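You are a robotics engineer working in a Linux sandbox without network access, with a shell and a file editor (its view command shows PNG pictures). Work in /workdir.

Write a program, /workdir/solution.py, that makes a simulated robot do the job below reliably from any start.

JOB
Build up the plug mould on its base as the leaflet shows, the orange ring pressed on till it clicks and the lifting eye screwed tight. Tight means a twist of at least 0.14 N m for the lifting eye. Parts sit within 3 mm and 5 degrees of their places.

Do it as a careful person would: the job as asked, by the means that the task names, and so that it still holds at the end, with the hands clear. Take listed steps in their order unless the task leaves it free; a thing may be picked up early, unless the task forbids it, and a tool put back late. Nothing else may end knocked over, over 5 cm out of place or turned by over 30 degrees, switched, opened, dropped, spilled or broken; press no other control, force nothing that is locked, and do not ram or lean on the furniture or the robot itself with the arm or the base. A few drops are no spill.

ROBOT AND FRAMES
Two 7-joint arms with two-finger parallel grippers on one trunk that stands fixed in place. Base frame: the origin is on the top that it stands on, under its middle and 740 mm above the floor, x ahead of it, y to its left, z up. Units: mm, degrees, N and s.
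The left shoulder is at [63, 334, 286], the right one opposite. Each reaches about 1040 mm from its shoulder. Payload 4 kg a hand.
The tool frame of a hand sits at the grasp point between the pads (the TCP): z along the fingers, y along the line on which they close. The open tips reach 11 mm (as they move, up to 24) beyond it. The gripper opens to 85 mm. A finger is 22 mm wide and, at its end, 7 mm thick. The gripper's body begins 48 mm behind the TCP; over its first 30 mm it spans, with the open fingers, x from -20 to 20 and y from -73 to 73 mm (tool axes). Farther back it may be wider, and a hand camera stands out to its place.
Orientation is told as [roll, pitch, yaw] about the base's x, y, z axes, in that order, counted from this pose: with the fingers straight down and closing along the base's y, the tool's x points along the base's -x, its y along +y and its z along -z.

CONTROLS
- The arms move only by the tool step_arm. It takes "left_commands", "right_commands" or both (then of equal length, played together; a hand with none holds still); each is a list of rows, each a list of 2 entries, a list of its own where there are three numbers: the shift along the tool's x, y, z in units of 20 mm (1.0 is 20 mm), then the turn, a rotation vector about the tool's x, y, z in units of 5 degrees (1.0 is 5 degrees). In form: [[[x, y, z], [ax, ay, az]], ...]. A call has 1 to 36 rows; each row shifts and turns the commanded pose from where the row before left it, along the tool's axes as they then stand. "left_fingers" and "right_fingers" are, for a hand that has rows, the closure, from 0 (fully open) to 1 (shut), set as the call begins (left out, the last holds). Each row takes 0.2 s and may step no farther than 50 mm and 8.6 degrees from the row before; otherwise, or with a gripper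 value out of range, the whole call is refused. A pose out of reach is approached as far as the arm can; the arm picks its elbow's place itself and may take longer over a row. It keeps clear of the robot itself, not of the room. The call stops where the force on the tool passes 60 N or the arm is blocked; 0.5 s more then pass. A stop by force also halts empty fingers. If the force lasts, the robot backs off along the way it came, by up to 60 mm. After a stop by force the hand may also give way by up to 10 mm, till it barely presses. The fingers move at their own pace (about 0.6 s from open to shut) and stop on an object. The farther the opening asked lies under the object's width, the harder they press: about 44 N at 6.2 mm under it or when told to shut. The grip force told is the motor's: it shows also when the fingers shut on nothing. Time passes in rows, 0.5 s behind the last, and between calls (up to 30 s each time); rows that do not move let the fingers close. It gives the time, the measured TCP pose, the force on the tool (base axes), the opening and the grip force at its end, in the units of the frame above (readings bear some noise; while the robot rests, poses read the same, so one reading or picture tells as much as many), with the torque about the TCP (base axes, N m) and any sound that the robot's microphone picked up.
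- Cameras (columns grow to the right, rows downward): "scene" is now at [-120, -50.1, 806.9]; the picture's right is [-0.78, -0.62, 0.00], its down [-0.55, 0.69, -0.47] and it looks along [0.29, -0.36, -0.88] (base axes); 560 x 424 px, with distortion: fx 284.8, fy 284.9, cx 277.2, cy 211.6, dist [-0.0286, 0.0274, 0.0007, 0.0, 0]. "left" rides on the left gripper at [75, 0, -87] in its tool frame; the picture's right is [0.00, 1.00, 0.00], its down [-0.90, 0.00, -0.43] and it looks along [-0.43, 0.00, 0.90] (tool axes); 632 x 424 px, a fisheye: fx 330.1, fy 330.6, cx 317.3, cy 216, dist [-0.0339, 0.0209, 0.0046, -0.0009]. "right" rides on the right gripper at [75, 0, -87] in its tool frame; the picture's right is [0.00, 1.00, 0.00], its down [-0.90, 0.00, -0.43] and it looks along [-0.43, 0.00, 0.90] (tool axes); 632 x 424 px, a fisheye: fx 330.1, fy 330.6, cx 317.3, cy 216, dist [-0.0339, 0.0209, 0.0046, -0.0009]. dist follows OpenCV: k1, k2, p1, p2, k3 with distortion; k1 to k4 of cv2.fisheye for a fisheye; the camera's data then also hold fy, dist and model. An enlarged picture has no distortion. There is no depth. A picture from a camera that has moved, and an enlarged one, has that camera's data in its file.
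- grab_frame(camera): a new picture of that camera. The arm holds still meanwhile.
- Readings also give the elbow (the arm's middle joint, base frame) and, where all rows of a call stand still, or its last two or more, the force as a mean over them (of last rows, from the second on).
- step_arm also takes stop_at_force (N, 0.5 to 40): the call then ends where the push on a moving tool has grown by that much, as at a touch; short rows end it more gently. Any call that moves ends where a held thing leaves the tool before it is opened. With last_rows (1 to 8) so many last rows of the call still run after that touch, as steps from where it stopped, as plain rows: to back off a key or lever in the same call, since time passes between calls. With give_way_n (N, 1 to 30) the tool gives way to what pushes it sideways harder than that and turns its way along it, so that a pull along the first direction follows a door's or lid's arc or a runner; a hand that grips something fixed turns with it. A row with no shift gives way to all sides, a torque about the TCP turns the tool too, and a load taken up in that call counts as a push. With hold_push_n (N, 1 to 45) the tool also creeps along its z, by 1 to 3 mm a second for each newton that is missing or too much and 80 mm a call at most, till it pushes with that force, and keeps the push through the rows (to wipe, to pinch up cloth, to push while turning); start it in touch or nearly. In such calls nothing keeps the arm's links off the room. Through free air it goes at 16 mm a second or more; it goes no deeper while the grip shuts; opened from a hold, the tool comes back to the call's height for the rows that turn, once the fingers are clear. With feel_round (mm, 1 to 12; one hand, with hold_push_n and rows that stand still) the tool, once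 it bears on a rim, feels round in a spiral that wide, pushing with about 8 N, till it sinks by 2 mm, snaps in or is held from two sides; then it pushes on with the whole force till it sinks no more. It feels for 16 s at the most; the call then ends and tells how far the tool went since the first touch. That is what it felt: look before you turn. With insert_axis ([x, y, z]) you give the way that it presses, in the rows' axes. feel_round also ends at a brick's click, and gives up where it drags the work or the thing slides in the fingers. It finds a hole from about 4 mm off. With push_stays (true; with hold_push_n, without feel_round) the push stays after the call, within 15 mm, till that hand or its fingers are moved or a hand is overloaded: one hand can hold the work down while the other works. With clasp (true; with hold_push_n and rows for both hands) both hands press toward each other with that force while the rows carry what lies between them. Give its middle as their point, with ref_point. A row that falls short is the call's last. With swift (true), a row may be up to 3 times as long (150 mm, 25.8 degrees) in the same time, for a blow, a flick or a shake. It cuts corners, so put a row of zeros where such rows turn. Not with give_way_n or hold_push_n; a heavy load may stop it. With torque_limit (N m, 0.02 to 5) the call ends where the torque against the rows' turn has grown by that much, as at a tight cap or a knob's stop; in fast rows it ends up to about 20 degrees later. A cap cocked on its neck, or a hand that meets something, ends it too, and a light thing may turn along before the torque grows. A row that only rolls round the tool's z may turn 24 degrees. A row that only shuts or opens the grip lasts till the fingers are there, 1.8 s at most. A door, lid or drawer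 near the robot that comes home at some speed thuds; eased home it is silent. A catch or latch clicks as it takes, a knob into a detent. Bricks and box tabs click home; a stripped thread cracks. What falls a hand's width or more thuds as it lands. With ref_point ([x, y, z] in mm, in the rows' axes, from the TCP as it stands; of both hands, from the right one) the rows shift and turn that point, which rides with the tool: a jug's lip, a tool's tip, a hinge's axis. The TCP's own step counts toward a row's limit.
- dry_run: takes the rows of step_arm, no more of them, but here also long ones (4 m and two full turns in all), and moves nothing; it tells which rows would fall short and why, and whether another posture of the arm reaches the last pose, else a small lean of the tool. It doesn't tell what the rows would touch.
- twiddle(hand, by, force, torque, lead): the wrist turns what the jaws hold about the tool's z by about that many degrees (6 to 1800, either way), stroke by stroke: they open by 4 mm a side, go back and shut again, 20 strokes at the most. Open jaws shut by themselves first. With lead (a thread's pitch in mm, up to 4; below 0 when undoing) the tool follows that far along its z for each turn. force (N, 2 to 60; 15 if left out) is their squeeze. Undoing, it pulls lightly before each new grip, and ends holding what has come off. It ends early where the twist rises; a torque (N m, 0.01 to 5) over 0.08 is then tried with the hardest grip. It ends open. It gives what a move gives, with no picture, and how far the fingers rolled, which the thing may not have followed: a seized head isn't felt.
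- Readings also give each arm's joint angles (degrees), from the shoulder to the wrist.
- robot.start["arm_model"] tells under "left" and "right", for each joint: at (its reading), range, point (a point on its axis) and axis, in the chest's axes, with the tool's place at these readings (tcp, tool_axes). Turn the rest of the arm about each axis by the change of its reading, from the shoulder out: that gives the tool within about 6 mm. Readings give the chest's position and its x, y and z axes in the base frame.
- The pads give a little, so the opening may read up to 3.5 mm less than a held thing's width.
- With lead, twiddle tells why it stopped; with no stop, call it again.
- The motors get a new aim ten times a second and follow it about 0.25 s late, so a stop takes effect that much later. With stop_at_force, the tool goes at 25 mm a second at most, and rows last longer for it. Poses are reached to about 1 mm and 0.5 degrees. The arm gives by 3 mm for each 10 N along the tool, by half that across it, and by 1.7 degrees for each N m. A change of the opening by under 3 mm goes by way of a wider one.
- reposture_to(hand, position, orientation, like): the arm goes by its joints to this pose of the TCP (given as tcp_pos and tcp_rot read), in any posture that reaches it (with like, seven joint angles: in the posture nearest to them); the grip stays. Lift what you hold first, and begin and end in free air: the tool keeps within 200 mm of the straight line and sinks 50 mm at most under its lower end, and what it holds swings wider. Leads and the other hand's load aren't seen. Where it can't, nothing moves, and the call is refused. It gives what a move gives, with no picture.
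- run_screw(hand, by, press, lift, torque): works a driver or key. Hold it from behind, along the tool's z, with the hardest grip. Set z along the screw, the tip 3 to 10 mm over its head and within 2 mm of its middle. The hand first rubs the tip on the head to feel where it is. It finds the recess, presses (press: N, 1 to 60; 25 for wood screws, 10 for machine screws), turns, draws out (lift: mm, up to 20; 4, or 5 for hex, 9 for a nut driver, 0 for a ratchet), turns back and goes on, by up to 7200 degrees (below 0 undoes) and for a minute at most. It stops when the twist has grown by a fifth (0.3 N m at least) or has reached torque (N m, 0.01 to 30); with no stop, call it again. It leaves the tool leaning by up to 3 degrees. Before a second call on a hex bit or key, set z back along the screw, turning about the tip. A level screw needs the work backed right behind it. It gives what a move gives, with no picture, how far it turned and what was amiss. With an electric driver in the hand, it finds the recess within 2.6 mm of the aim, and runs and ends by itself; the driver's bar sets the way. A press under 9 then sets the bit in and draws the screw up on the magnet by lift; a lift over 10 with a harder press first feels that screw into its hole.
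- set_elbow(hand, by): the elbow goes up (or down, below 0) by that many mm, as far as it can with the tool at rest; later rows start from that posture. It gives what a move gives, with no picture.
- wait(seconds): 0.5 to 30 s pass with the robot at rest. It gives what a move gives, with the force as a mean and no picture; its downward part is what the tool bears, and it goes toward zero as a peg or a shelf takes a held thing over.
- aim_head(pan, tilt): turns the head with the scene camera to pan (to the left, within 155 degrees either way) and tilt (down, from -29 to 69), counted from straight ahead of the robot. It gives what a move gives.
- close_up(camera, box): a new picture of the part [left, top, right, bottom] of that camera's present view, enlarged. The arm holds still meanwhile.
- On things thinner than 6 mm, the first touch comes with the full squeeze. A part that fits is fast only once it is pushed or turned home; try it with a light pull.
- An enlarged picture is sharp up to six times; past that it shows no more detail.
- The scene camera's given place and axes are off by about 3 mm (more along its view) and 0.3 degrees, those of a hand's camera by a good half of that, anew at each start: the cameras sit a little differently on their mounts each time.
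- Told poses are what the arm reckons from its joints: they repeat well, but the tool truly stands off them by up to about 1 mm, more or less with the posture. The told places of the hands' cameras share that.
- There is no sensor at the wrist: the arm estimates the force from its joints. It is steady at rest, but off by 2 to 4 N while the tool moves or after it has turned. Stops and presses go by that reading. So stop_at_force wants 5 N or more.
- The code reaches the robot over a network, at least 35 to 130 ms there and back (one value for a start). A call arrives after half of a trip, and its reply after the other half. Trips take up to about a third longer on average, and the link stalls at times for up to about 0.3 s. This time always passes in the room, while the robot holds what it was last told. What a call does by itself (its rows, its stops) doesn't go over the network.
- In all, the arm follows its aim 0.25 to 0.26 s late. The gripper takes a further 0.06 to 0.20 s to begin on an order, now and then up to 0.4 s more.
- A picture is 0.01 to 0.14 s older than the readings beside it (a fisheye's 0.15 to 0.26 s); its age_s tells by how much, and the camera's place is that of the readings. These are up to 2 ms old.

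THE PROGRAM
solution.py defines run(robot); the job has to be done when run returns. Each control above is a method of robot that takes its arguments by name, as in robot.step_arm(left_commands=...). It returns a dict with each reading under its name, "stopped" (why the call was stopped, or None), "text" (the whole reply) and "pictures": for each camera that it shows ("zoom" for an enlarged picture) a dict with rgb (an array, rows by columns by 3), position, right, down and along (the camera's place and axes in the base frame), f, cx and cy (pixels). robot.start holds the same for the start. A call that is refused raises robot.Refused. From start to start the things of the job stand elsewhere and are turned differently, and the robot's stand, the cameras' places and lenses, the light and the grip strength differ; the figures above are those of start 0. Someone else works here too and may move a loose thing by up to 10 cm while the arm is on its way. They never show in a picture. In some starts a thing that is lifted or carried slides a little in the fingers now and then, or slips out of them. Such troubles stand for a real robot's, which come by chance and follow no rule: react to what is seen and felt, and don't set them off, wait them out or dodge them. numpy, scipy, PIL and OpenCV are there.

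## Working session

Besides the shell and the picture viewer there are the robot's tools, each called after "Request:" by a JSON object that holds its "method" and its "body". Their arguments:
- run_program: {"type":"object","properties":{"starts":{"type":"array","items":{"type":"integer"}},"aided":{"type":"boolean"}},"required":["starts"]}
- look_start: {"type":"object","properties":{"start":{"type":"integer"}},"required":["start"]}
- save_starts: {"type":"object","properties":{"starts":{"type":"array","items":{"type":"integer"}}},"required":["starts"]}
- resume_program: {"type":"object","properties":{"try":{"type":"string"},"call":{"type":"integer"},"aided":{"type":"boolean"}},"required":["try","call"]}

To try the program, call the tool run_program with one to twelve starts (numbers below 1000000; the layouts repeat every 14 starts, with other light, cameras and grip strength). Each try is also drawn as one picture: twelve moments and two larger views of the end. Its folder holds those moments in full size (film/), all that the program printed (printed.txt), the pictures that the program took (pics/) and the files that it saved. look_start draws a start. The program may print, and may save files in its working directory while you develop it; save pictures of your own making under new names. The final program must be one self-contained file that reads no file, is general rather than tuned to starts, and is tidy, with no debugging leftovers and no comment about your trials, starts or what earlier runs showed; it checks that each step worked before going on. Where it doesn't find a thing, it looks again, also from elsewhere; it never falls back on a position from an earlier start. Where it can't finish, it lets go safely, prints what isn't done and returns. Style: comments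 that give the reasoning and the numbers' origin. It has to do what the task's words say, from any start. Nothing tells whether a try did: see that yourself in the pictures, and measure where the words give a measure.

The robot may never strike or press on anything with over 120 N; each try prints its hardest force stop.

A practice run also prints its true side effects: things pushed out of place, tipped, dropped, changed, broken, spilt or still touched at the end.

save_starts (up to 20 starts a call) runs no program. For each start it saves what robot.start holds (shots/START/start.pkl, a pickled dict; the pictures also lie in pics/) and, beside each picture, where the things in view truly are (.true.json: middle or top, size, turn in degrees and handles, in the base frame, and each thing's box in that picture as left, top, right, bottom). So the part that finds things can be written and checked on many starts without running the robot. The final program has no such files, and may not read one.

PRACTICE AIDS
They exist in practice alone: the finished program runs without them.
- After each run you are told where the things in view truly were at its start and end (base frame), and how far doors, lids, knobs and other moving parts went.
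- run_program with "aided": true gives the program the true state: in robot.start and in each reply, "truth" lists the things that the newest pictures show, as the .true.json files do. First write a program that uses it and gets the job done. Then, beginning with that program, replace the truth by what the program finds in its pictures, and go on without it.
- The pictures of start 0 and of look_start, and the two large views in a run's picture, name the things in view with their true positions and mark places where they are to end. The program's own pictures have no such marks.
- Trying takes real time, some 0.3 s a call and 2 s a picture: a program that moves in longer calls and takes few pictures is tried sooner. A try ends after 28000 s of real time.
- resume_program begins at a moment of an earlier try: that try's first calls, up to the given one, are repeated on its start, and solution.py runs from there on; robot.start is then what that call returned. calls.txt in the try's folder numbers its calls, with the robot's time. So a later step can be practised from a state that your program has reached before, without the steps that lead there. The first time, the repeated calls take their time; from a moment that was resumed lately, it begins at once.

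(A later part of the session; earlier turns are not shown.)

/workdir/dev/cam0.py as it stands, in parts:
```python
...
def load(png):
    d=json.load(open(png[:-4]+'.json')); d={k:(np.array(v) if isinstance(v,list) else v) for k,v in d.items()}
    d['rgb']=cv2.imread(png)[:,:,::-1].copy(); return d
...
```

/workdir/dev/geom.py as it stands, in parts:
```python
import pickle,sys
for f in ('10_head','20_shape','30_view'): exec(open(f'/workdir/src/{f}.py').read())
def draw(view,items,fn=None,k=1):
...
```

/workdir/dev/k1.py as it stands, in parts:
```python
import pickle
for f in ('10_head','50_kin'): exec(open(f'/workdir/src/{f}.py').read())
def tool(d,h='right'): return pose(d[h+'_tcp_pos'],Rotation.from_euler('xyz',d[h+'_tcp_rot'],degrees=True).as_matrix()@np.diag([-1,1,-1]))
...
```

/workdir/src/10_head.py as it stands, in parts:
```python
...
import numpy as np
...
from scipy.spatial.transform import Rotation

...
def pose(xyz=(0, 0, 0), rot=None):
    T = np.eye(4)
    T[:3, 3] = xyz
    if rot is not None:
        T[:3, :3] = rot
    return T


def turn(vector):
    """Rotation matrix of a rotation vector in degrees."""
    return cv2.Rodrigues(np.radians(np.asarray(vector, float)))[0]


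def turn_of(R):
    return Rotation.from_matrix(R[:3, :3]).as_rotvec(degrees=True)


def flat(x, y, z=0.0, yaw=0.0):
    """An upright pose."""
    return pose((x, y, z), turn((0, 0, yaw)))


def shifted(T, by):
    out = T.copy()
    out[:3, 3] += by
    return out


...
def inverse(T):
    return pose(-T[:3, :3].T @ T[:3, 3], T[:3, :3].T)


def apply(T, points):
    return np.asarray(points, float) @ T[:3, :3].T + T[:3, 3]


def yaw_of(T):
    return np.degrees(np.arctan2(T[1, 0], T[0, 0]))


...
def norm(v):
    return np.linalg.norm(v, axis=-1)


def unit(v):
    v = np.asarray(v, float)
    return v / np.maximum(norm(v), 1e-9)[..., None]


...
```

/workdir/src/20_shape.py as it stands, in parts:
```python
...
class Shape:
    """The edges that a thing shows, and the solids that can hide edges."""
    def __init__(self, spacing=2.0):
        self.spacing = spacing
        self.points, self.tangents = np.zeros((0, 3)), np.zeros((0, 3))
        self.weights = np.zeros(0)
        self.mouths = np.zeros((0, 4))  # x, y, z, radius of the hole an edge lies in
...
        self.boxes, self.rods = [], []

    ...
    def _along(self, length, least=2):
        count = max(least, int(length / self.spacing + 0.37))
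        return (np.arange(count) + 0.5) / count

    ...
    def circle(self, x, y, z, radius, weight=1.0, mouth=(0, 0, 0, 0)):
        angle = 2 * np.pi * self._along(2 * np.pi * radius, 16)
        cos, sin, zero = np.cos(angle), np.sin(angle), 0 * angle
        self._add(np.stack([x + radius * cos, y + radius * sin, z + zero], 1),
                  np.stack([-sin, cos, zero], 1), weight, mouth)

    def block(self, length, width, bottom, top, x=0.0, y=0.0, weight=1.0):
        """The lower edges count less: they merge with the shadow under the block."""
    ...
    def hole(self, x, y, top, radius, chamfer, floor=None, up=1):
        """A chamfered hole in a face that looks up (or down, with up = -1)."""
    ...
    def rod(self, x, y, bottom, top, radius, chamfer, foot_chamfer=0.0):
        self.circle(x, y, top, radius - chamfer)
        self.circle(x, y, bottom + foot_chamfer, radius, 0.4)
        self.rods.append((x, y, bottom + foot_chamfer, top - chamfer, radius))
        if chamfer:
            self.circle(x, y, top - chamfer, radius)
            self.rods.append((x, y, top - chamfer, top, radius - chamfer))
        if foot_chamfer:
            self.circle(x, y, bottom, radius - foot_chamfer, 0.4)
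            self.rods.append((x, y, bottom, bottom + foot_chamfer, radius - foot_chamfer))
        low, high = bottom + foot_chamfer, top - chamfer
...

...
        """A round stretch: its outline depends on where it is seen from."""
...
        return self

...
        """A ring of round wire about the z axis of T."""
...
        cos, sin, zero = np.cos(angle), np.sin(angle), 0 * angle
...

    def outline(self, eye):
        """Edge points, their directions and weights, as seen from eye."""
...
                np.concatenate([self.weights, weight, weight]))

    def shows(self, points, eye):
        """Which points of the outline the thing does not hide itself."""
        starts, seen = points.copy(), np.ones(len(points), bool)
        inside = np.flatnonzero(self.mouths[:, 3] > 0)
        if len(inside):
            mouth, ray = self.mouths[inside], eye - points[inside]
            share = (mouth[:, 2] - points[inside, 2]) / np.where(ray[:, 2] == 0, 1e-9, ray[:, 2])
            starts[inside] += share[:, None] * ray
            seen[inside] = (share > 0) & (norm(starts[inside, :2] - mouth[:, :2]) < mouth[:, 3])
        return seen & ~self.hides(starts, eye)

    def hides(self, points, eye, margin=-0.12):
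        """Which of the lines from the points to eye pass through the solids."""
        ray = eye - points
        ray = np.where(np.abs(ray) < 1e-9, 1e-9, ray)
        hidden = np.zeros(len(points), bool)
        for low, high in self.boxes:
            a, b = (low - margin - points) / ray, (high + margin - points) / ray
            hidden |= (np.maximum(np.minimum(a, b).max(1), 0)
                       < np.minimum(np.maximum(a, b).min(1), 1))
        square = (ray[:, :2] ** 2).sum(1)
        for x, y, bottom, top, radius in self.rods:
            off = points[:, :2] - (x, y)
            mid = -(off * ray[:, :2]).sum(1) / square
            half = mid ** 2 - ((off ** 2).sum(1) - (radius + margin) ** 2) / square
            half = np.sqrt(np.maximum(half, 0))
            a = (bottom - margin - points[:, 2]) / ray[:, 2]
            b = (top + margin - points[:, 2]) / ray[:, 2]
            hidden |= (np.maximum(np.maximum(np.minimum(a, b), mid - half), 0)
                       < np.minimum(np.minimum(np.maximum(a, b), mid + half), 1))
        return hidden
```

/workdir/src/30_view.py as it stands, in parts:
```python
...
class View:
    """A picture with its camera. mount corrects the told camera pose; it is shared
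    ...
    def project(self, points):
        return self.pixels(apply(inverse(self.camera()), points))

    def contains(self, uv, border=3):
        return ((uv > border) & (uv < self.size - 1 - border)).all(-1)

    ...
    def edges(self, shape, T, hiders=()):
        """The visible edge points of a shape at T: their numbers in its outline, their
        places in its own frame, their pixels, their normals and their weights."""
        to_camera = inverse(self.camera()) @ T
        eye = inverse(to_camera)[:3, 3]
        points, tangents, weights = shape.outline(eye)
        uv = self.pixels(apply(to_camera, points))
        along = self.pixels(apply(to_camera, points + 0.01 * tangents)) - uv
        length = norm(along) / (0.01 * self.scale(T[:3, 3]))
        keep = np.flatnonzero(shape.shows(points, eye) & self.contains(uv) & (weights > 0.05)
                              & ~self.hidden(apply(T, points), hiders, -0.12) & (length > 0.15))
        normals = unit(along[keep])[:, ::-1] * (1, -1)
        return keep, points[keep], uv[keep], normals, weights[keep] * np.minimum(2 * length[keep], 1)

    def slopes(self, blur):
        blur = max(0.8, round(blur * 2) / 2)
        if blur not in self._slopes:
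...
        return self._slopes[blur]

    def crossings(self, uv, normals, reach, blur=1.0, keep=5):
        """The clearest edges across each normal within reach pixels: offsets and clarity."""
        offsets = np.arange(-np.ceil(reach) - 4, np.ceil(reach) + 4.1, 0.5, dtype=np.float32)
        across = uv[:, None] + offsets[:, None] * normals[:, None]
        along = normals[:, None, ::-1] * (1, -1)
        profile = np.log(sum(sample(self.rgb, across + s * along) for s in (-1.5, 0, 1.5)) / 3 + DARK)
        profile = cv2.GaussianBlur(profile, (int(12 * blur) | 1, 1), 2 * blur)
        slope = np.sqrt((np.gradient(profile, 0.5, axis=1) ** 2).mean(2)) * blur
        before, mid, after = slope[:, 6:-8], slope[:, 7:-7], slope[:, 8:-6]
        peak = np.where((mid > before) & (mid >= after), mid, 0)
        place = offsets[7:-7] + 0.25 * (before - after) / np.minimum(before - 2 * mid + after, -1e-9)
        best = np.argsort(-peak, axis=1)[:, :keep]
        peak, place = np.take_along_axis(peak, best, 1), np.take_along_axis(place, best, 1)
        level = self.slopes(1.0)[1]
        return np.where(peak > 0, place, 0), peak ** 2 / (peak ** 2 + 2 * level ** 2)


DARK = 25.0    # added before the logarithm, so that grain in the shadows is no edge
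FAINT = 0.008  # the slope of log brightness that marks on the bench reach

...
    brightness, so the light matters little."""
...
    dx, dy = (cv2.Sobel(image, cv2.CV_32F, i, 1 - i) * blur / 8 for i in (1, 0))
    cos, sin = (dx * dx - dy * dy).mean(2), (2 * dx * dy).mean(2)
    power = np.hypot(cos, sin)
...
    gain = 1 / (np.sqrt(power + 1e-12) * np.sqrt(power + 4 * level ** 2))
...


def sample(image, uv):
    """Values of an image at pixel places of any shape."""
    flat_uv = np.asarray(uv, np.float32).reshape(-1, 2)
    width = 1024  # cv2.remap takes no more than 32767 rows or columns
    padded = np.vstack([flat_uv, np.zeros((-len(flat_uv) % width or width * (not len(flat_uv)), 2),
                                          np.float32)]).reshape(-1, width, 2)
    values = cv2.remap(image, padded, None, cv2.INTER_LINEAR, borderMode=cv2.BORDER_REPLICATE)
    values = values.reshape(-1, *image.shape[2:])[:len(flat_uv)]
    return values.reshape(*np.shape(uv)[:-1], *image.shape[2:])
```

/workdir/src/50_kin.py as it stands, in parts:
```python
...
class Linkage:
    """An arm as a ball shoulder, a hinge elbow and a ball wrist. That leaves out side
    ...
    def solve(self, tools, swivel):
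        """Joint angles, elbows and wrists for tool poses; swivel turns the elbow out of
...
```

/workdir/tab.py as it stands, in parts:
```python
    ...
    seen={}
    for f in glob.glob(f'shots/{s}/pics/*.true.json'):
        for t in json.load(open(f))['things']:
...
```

View /workdir/pics/m1.png

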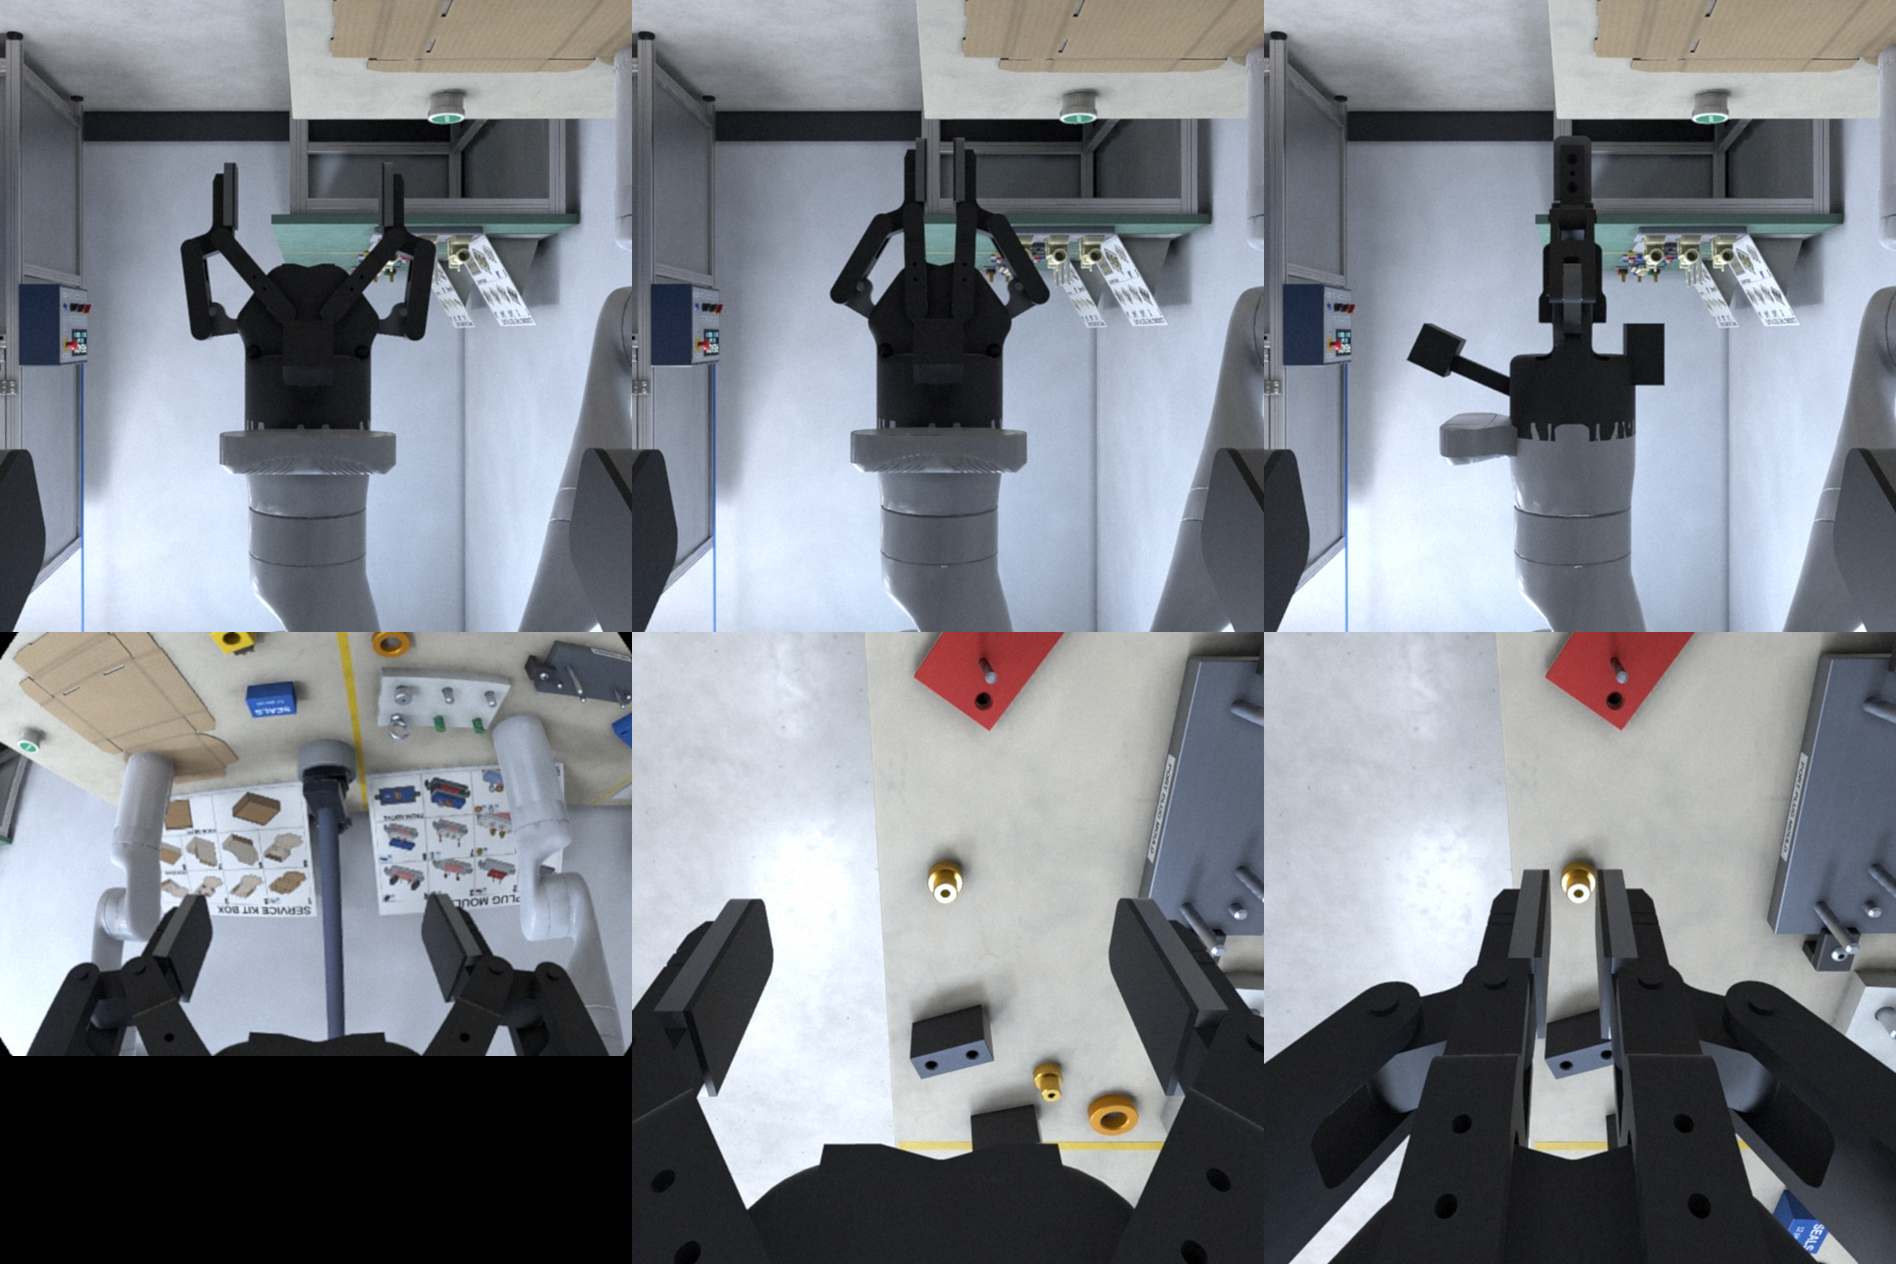

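```bash
cd /workdir
python3 - <<'E'
s=open('/workdir/src/20_shape.py').read()
s=s.replace("""        self.walls = []                 # x, y, z, radius, weight: outlines of round sides
""","""        self.tubes = np.zeros((0, 8))   # centre, direction, radius, weight of round stretches
""")
s=s.replace("""        self.walls += [(x, y, low + s * (high - low), radius, 1.0) for s in self._along(high - low)]
        return self
""","""        heights = low + self._along(high - low) * (high - low)
        return self.tube([(x, y, z) for z in heights], (0, 0, 1), radius)

    def tube(self, centres, directions, radius, weight=1.0):
        \"\"\"A round stretch: its outline depends on where it is seen from.\"\"\"
        count = len(centres)
        self.tubes = np.vstack([self.tubes, np.hstack([
            centres, np.broadcast_to(directions, (count, 3)), np.tile((radius, weight), (count, 1))])])
        return self

    def hoop(self, T, radius, thickness, weight=1.0):
        \"\"\"A ring of round wire about the z axis of T.\"\"\"
        angle = 2 * np.pi * self._along(2 * np.pi * radius)
        cos, sin, zero = np.cos(angle), np.sin(angle), 0 * angle
        return self.tube(apply(T, radius * np.stack([cos, sin, zero], 1)),
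                         np.stack([-sin, cos, zero], 1) @ T[:3, :3].T, thickness / 2, weight)
""")
a=s.index("        if not self.walls:"); b=s.index("    def shows")
s=s[:a]+"""        centres, directions = self.tubes[:, :3], self.tubes[:, 3:6]
        across = np.cross(directions, unit(eye - centres))
        side = unit(across) * self.tubes[:, 6:7]
        # Seen nearly end on, a round side shrinks to nothing, and so does its weight.
        weight = self.tubes[:, 7] * np.minimum(2.5 * norm(across), 1)
        return (np.vstack([self.points, centres + side, centres - side]),
                np.vstack([self.tangents, directions, directions]),
                np.concatenate([self.weights, weight, weight]))

"""+s[b:]
s=s.replace("def hides(self, points, eye, margin=-0.06)","def hides(self, points, eye, margin=-0.12)")
open('/workdir/src/20_shape.py','w').write(s)
E
cat > src/25_parts.py <<'E'
# ---------------------------------------------------------------- the kit
# Sizes were measured in pictures taken from several sides. Each part's frame lies in the
# middle of its underside, x along its length and y toward the back of the mould. The
# outlines of the plates are half a mm under their true size, for their edges are broken.

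BOTH = (-1, 1)


def base_shape():
    shape = Shape().block(179, 83, 0, 16, y=-0.3, weight=0.7)
    for s in BOTH:
        for x, y, top in ((66, -16, 61.2), (66, 16, 26), (38, 13, 49.3)):
            shape.rod(s * x, y, 16, top, 3.95, 1.5)
        shape.boxes.append((np.array([s * 101 - 17, -12, 0]), np.array([s * 101 + 17, 12, 25])))
        shape.rods.append((s * 102, 0, 25, 30, 6))  # the clamps and their screws
    return shape


def holder_shape():
    shape = Shape(3.0).block(169.6, 103.6, 0, 18)
    for x, y in ((-60, -30), (0, -30), (60, -30)):
        shape.hole(x, y, 18, 7.4, 0)
    return shape


def ejector_shape():
    shape = Shape().block(99.6, 51.6, 0, 12)
    for s in BOTH:
        shape.hole(s * 38, 13, 12, 4.3, 1, 0).rod(s * 22, 0, 12, 63, 2.45, 1.1)
    return shape


def spring_shape():
    """Where the coils start is not known, so only the two flat end coils are modelled."""
    shape = Shape(1.0).hoop(flat(0, 0, 20.5), 6.15, 2.6).hoop(flat(0, 0, 1.5), 6.15, 2.6)
    shape.rods.append((0, 0, 3.5, 18.5, 6.9))
    return shape.tube([(0, 0, z) for z in np.arange(3.0, 20)], (0, 0, 1), 7.25, 0.7)


def spacer_shape():
    shape = Shape(1.5).block(23.5, 57.5, 0, 34)
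    for s in BOTH:
        shape.hole(0, s * 16, 34, 4.25, 1).hole(0, s * 16, 0, 4.25, 1, up=-1)
    return shape


def core_shape():
    shape = Shape().block(155.5, 57.5, 0, 18)
    for s in BOTH:
        shape.hole(s * 66, 14, 18, 6.2, 1, 6).hole(s * 66, -16, 18, 4.23, 1, 0)
        shape.hole(s * 22, 0, 18, 12.3, 1, 7).circle(s * 22, 0, 7, 4, 0.5, (s * 22, 0, 18, 13.3))
    return shape


def insert_shape():
    shape = Shape(1.0).rod(0, 0, 0, 10, 11.95, 1, 1).rod(0, 0, 10, 22, 7.95, 1)
    return shape.hole(0, 0, 22, 3, 0.4).hole(0, 0, 0, 3, 0.4, up=-1)


def pillar_shape():
    return Shape(1.0).rod(0, 0, 0, 34, 6, 1.5, 1.5)


def cavity_shape():
    shape = Shape().block(155.5, 57.5, 0, 22).hole(0, 0, 22, 6.28, 0.9).hole(46, 0, 22, 4.17, 0.9)
    for s in BOTH:
        shape.hole(s * 66, 14, 22, 6.38, 1, 0)
    return shape


def bush_shape():
    shape = Shape(1.0).rod(0, 0, 22, 34, 11, 1.2).rod(0, 0, 0, 22, 6, 0, 1.5)
    return shape.hole(0, 0, 34, 2.1, 0)


def ring_shape():
    shape = Shape(1.5).rod(0, 0, 0, 11, 20.95, 0.8, 0.8)
    return shape.hole(0, 0, 11, 11.4, 1.2, 1).hole(0, 0, 0, 11.4, 1.2, up=-1)


def eye_shape():
    shape = Shape(1.0).rod(0, 0, 0, 11, 4, 0, 1).rod(0, 0, 11, 18, 9.5, 2)
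    return shape.hoop(pose((0, 0, 33.5), turn((90, 0, 0))), 13, 9)


SHAPES = {"base": base_shape(), "holder": holder_shape(), "ejector plate": ejector_shape(),
          "return spring": spring_shape(), "spacer block": spacer_shape(),
          "core plate": core_shape(), "core insert": insert_shape(),
          "guide pillar": pillar_shape(), "cavity plate": cavity_shape(),
          "sprue bush": bush_shape(), "locating ring": ring_shape(), "lifting eye": eye_shape()}


E
cat > src/35_fit.py <<'E'
# ---------------------------------------------------------------- fitting shapes to pictures

def doubled(normals):
    """An edge's direction at twice its angle, so that its two senses count alike."""
    return np.stack([normals[:, 0] ** 2 - normals[:, 1] ** 2, 2 * normals[:, 0] * normals[:, 1]], 1)


def moved(T, step, frame):
    """T after a shift and a turn (six numbers) along and about the axes of frame."""
    return frame @ pose(step[:3], turn(step[3:])) @ inverse(frame) @ T


def agreement(view, shape, T, hiders=()):
    """How clearly the picture shows the shape's edges at T (0 to 1), and how many."""
    _, _, uv, normals, weights = view.edges(shape, T, hiders)
    if weights.sum() < 8:
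        return 0.0, 0.0
    slopes = sample(view.slopes(0.25 * view.scale(T[:3, 3]))[0], uv)
    return (slopes * doubled(normals)).sum(1) @ weights / weights.sum(), weights.sum()


def sweep(view, shape, T, frame, reach, step, hiders=(), keep=3):
    """The best places of a shape on a grid. reach and step hold six numbers, as in moved."""
    axes = [np.arange(-np.floor(r / s), np.floor(r / s) + 1) * s for r, s in zip(reach, step)]
    shifts = np.array(list(itertools.product(*axes[:3]))) @ frame[:3, :3].T
    slopes = view.slopes(0.5 * step[0] * view.scale(T[:3, 3]))[0]
    found = []
    for angles in itertools.product(*axes[3:]):
        turned = moved(T, (0, 0, 0, *angles), frame)
        _, points, _, normals, weights = view.edges(shape, turned, hiders)
        if weights.sum() < 8:
            continue
        some = slice(None, None, len(points) // 160 + 1)
        uv = view.project(apply(turned, points[some]) + shifts[:, None])
        scores = ((sample(slopes, uv) * doubled(normals[some])).sum(2) * view.contains(uv, 0)
                  @ weights[some] / weights[some].sum())
        found += [(scores[i], shifted(turned, shifts[i])) for i in np.argsort(-scores)[:12]]
    corners = shape.outline(np.array([1.0, 2.0, 500.0]))[0][::17]
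    best = []
    for _, place in sorted(found, key=lambda f: -f[0]):
        if all(norm(apply(place, corners) - apply(other, corners)).mean() > 1.6 * step[0]
               for other in best):
            best.append(place)
            if len(best) == keep:
                break
    return best


def settle(sights, start, spread, widths):
    """Least squares on edges. sights(values) lists (view, shape, pose, hiders) for a
    vector of unknowns, which is expected at zero give or take spread. Each edge point is
    drawn to the picture's edges near it, within a width (mm) that shrinks step by step."""
    values, stiffness = np.array(start, float), 1 / np.array(spread, float) ** 2
    for width in widths:
        nudged = [sights(values + 0.01 * row) for row in np.eye(len(values))]
        slopes, offsets, clarity, weights, blur = [], [], [], [], []
        for n, (view, shape, T, hiders) in enumerate(sights(values)):
            _, points, uv, normals, weight = view.edges(shape, T, hiders)
            if len(points) < 8:
                continue
            scale = view.scale(T[:3, 3])
            reach = max(width, 0.8 / scale)
            offset, clear = view.crossings(uv, normals, 2.5 * reach * scale, max(1, 0.12 * scale))
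            slopes.append(np.stack([((view.project(apply(other[n][2], points)) - uv) * normals).sum(1)
                                    for other in nudged], 1) / (0.01 * scale))
            offsets.append(offset / scale)
            clarity.append(clear)
            weights.append(weight)
            blur.append(np.full(len(points), reach))
        if not slopes:
            break
        slopes, offsets, clarity, weights, blur = map(
            np.concatenate, (slopes, offsets, clarity, weights, blur))
        # Neighbouring points err alike: together they count as 60 readings good to 0.2 mm.
        weights = weights * min(1, 60 / weights.sum()) / np.maximum(0.2, blur / 2) ** 2
        step = np.zeros(len(values))
        for _ in range(10):
            miss = offsets - (slopes @ step)[:, None]
            pull = clarity * np.exp(-0.5 * (miss / blur[:, None]) ** 2)
            pull *= (weights / (pull.sum(1) + 0.15))[:, None]
            step += np.linalg.solve(
                slopes.T @ (slopes * pull.sum(1)[:, None]) + np.diag(stiffness),
                slopes.T @ (pull * miss).sum(1) - stiffness * (values + step))
        values += step
    return values


def fit(view, shape, T, spread, frame=None, hiders=(), widths=(0.8, 0.5, 0.3, 0.2), expected=None):
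    """The pose near T that fits the picture best, and its agreement. spread tells how far
    it may plausibly lie from the expected pose, along and about the axes of frame."""
    expected = T if expected is None else expected
    frame = pose(T[:3, 3]) if frame is None else frame
    gap = inverse(frame) @ T @ inverse(expected) @ frame
    values = settle(lambda v: [(view, shape, moved(expected, v, frame), hiders)],
                    np.append(gap[:3, 3], turn_of(gap)), spread, widths)
    T = moved(expected, values, frame)
    return T, agreement(view, shape, T, hiders)[0]


def seek(view, shape, T, reach, step, spread, frame=None, hiders=()):
    """Sweeps for a shape round T and fits the best places."""
    frame = pose(T[:3, 3]) if frame is None else frame
    widths = (0.6 * step[0], 0.5, 0.3, 0.2) if step[0] > 1 else (0.5, 0.3, 0.2)
    fits = [fit(view, shape, place, spread, frame, hiders, widths, T)
            for place in sweep(view, shape, T, frame, reach, step, hiders)]
    return max(fits, key=lambda f: f[1], default=(T, 0.0))


def extent(shape):
    """The largest distance of a shape's outline from its z axis."""
    return norm(shape.outline(np.array([0.0, 1.0, 1e4]))[0][:, :2]).max()


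def scan(view, shape, rest, period, keep=5):
    """Likely poses anywhere in a picture for a shape that lies on the bench in the pose
    rest, turned by any angle up to period. The picture is flattened onto the level of the
    shape's top edges and correlated with these."""
    above = apply(inverse(rest), (0.0, 1.0, 1e4))
    points, tangents, weights = shape.outline(above)
    seen = shape.shows(points, above) & (weights > 0.5)
    points, tangents = apply(rest, points[seen]), tangents[seen] @ rest[:3, :3].T
    level = np.median(points[:, 2])
    near = (np.abs(points[:, 2] - level) < 13) & (np.abs(tangents[:, 2]) < 0.5)
    spots = points[near, 0] + 1j * points[near, 1]
    across = (unit(tangents[near, :2]) @ (1j, -1)) ** 2
    size = np.abs(spots).max()
    pitch = float(np.clip(size / 22, 1.0, 3.0))

    camera = view.camera()
    height = camera[2, 3] - level
    corners = np.array(list(itertools.product((0, 0.5, 1), repeat=2))) * view.size
    xy = (corners - view.centre) / view.focal
    if view.model == "fisheye":
        xy = unit(xy) * np.tan(np.minimum(norm(xy), 1.0))[:, None]
    rays = unit(np.column_stack([xy, np.ones(len(xy))])) @ camera[:3, :3].T
    ground = camera[:2, 3] + rays[:, :2] * (height / np.maximum(-rays[:, 2], 0.55))[:, None]
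    low = ground.min(0) - size
    cells = [cv2.getOptimalDFTSize(int(n)) for n in (ground.max(0) + size - low) / pitch]
    grid = np.stack(np.broadcast_arrays(low[0] + pitch * np.arange(cells[0])[:, None],
                                        low[1] + pitch * np.arange(cells[1]), level), -1)
    uv = view.project(grid)
    soft = cv2.GaussianBlur(view.rgb, (0, 0), max(0.4, 0.4 * pitch * view.focal[0] / height))
    usable = cv2.erode(view.contains(uv).astype(np.uint8), np.ones((5, 5), np.uint8))
    slopes = edge_field(sample(soft, uv), 0.8, usable > 0)[0]
    # Rows run along x here, which mirrors the directions.
    field = fft2(cv2.GaussianBlur(slopes * usable[..., None], (0, 0), 0.6) @ np.complex64([-1, 1j]))

    best, angles = np.full(cells, -1.0, np.float32), np.zeros(cells, np.float32)
    count = int(np.ceil(np.radians(period) * size / (2 * pitch))) or 1
    for angle in np.arange(count) * np.radians(period) / count:
        at = spots * np.exp(1j * angle) / pitch
        template = np.zeros(cells, np.complex64)
        np.add.at(template, (np.round(at.real).astype(int), np.round(at.imag).astype(int)),
                  across * np.exp(2j * angle) / len(at))
        score = ifft2(field * fft2(template).conj()).real
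        angles[score > best] = np.degrees(angle)
        best = np.maximum(best, score)
    peaks = np.argwhere(best >= cv2.dilate(best, np.ones((9, 9), np.uint8)))
    peaks = peaks[np.argsort(-best[tuple(peaks.T)])[:keep]]
    return [flat(*grid[i, j, :2], 0, angles[i, j]) @ rest for i, j in peaks if best[i, j] > 0.12]


E
python3 - <<'E'
s=open('/workdir/src/30_view.py').read()
a=s.index('    def slopes'); b=s.index('    def crossings')
s=s[:a]+'''    def slopes(self, blur):
        blur = max(0.8, round(blur * 2) / 2)
        if blur not in self._slopes:
            self._slopes[blur] = edge_field(self.rgb, blur)
        return self._slopes[blur]

'''+s[b:]
s=s.replace('''def sample(image, uv):''','''def edge_field(rgb, blur, usable=np.s_[::4, ::4]):
    """Per pixel, how clear an edge is (0 to 1) times the cosine and sine of twice its
    direction; and the slope that grain alone reaches. Contrast counts relative to
    brightness, so the light matters little."""
    image = np.log(cv2.GaussianBlur(rgb, (0, 0), blur) + DARK)
    dx, dy = (cv2.Sobel(image, cv2.CV_32F, i, 1 - i) * blur / 8 for i in (1, 0))
    cos, sin = (dx * dx - dy * dy).mean(2), (2 * dx * dy).mean(2)
    power = np.hypot(cos, sin)
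    level = max(FAINT, 3 * float(np.sqrt(np.percentile(power[usable], 40))))
    gain = 1 / (np.sqrt(power + 1e-12) * np.sqrt(power + 4 * level ** 2))
    return np.dstack([cos * gain, sin * gain]), level


def sample(image, uv):''').replace("hiders, -0.06)","hiders, -0.12)")
open('/workdir/src/30_view.py','w').write(s)
s=open('/workdir/src/10_head.py').read()
s=s.replace("from scipy.spatial","from scipy.fft import fft2, ifft2\nfrom scipy.spatial")
open('/workdir/src/10_head.py','w').write(s)
E
cat > dev/t_find.py <<'E'
import pickle,time,json,glob
for f in ('10_head','20_shape','25_parts','30_view','35_fit'): exec(open(f'/workdir/src/{f}.py').read())
for s in (0,5,6,10):
    log=pickle.load(open(f'runs/007_start{s}/log.pkl','rb'))
    tr=[t for f in glob.glob(f'shots/{s}/pics/*.true.json') for t in json.load(open(f))['things']]
    for kind,period in (('base',360),('holder',360),('ejector plate',360),('core plate',360),('cavity plate',360),('spacer block',180),('core insert',0),('locating ring',0)):
        t0=time.time(); out=[]
        for p,_ in log:
            v=View(p)
            for T in scan(v,SHAPES[kind],flat(0,0),period,3):
                T,sc=fit(v,SHAPES[kind],T,(10,10,1.5,.2,.2,10 if period else .01),widths=(2.5,1.5,1,.7))
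                ok=[t for t in tr if t['name']==kind and norm(np.array(t['centre'][:2])-T[:2,3])<8]
                out.append((round(sc,2),'*' if ok else '',T[:2,3].round().astype(int).tolist(),round(yaw_of(T))))
        out.sort(reverse=True)
        print(s,kind,'%.1fs'%(time.time()-t0),' '.join('%.2f%s%s%d'%(a,b,str(c).replace(' ',''),d) for a,b,c,d in out[:5]))
E
python3 dev/t_find.py
```

```text
0 base 1.2s 0.61[221,-405]90 0.59[223,-403]90 0.24[222,-378]-90 0.16[221,-380]90 0.14[468,239]64
0 holder 0.9s 0.71[119,-183]99 0.67[120,-181]99 0.37[210,-858]88 0.37[199,-849]-90 0.33[208,-825]-91
0 ejector plate 0.8s 0.81*[337,-544]56 0.61*[338,-543]56 0.33[356,-200]-57 0.26[254,-1000]-92 0.15[173,35]87
0 core plate 0.9s 0.63*[212,-623]-78 0.63*[210,-623]-78 0.29[221,-666]-70 0.27[204,-581]-89 0.27[194,-849]-102
0 cavity plate 0.8s 0.61[212,-622]102 0.58[213,-620]102 0.41[519,-692]0 0.37[217,-637]103 0.33[580,-691]-179
0 spacer block 1.6s 0.91*[333,-174]113 0.87*[371,-228]97 0.86*[369,-228]97 0.86*[331,-175]113 0.59[203,-549]102
0 core insert 1.2s 0.86*[371,-282]0 0.52[259,-116]0 0.49[257,-117]0 0.32[299,71]0 0.28[293,63]0
0 locating ring 1.1s 0.94*[258,-116]0 0.88*[257,-117]0 0.55[187,-840]0 0.54[226,-231]0 0.53[294,58]0
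5 base 1.4s 0.59[274,-352]90 0.58[273,-353]90 0.07[260,-803]-89 0.07[176,-473]122 0.06[425,-43]52
5 holder 1.3s 0.63[113,-152]100 0.58[113,-150]99 0.26[194,-467]-52 0.25[200,-462]-52 0.24[269,-797]91
5 ejector plate 1.3s 0.80*[378,-485]101 0.59*[379,-485]101 0.28[192,-492]127 0.16[225,88]89 0.14[542,-677]1
5 core plate 1.1s 0.67*[309,-634]91 0.58*[310,-632]90 0.39[175,-470]128 0.37[177,-469]128 0.33[236,-872]78
5 cavity plate 1.1s 0.76*[175,-469]128 0.74*[177,-469]128 0.53[310,-633]91 0.49[310,-629]91 0.38[568,-671]0
5 spacer block 2.2s 0.83*[333,-233]76 0.81*[396,-61]84 0.72*[333,-234]76 0.50[375,-493]-2 0.43[314,-693]90
5 core insert 1.3s 0.52[440,-130]0 0.47[440,-130]0 0.43[253,-773]0 0.40[308,-613]0 0.29[317,-978]0
5 locating ring 1.1s 0.88*[440,-130]0 0.77*[440,-129]0 0.56[227,66]0 0.50[438,-140]0 0.44[367,-152]0
6 base 1.3s 0.20[514,-341]-44 0.18[573,-647]-25 0.14[600,-1021]126 0.10[439,-15]-142 0.08[589,-1003]127
6 holder 1.3s 0.74[307,-373]-56 0.68[307,-374]-56 0.35[298,-418]-146 0.33[563,-654]153 0.31[578,-613]-27
6 ejector plate 1.3s 0.23[428,-53]48 0.20[159,-46]133 0.16[549,-626]158 0.15[601,-652]153 0.12[603,-660]152
6 core plate 1.1s 0.43[572,-633]153 0.39[572,-634]153 0.27[880,-730]140 0.24[844,-702]154 0.24[244,33]-72
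6 cavity plate 1.0s 0.83*[571,-632]153 0.77*[572,-633]153 0.33[532,-612]-27 0.30[442,-37]47 0.24[204,-493]125
6 spacer block 1.9s 0.84*[490,-210]111 0.83*[440,-103]134 0.80*[439,-101]135 0.79*[490,-213]111 0.42[162,-69]39
6 core insert 1.1s 0.81*[356,-261]0 0.47[109,-937]0 0.44[182,-1006]0 0.32[238,63]0 0.29[245,56]0
6 locating ring 1.0s 0.81*[286,-69]0 0.74*[286,-66]0 0.56[109,-930]0 0.51[244,54]0 0.50[354,-185]0
10 base 1.4s 0.61[272,-252]90 0.30[272,-252]-90 0.15[192,-394]93 0.11[333,-484]92 0.11[189,-371]90
10 holder 1.3s 0.78[147,-76]113 0.74[146,-76]113 0.46[434,-515]-91 0.45[157,-101]-67 0.38[339,-496]-89
10 ejector plate 1.1s 0.83*[418,-489]90 0.65*[418,-491]90 0.24[177,-399]95 0.19[538,-645]-180 0.15[226,193]84
10 core plate 1.2s 0.87*[331,-484]91 0.71*[330,-486]90 0.44[181,-372]94 0.44[180,-374]94 0.22[402,-147]56
10 cavity plate 1.1s 0.89*[182,-372]94 0.85*[180,-374]94 0.69[331,-484]91 0.61[330,-484]90 0.43[332,-501]91
10 spacer block 2.3s 0.88*[371,-176]117 0.85*[371,-174]117 0.77*[408,-5]60 0.54[331,-415]90 0.51[336,-549]90
10 core insert 1.4s 0.48[245,-678]0 0.46[199,-755]0 0.32[357,222]0 0.29[314,-878]0 0.27[390,13]0
10 locating ring 1.2s 0.70*[392,77]0 0.62*[393,79]0 0.55*[391,68]0 0.49[349,217]0 0.39[313,-880]0
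```

```bash
cd /workdir; ls; wc -l src/* dev/*
```

```text
dev
pics
runs
shots
solution.py
src
start0
tab.py
   88 src/10_head.py
  127 src/20_shape.py
   92 src/25_parts.py
  121 src/30_view.py
  162 src/35_fit.py
   56 src/50_kin.py
   20 dev/cam0.py
   31 dev/g1.py
   48 dev/g2.py
   48 dev/geom.py
   10 dev/k1.py
   29 dev/lib0.py
   15 dev/t_find.py
  847 total
```

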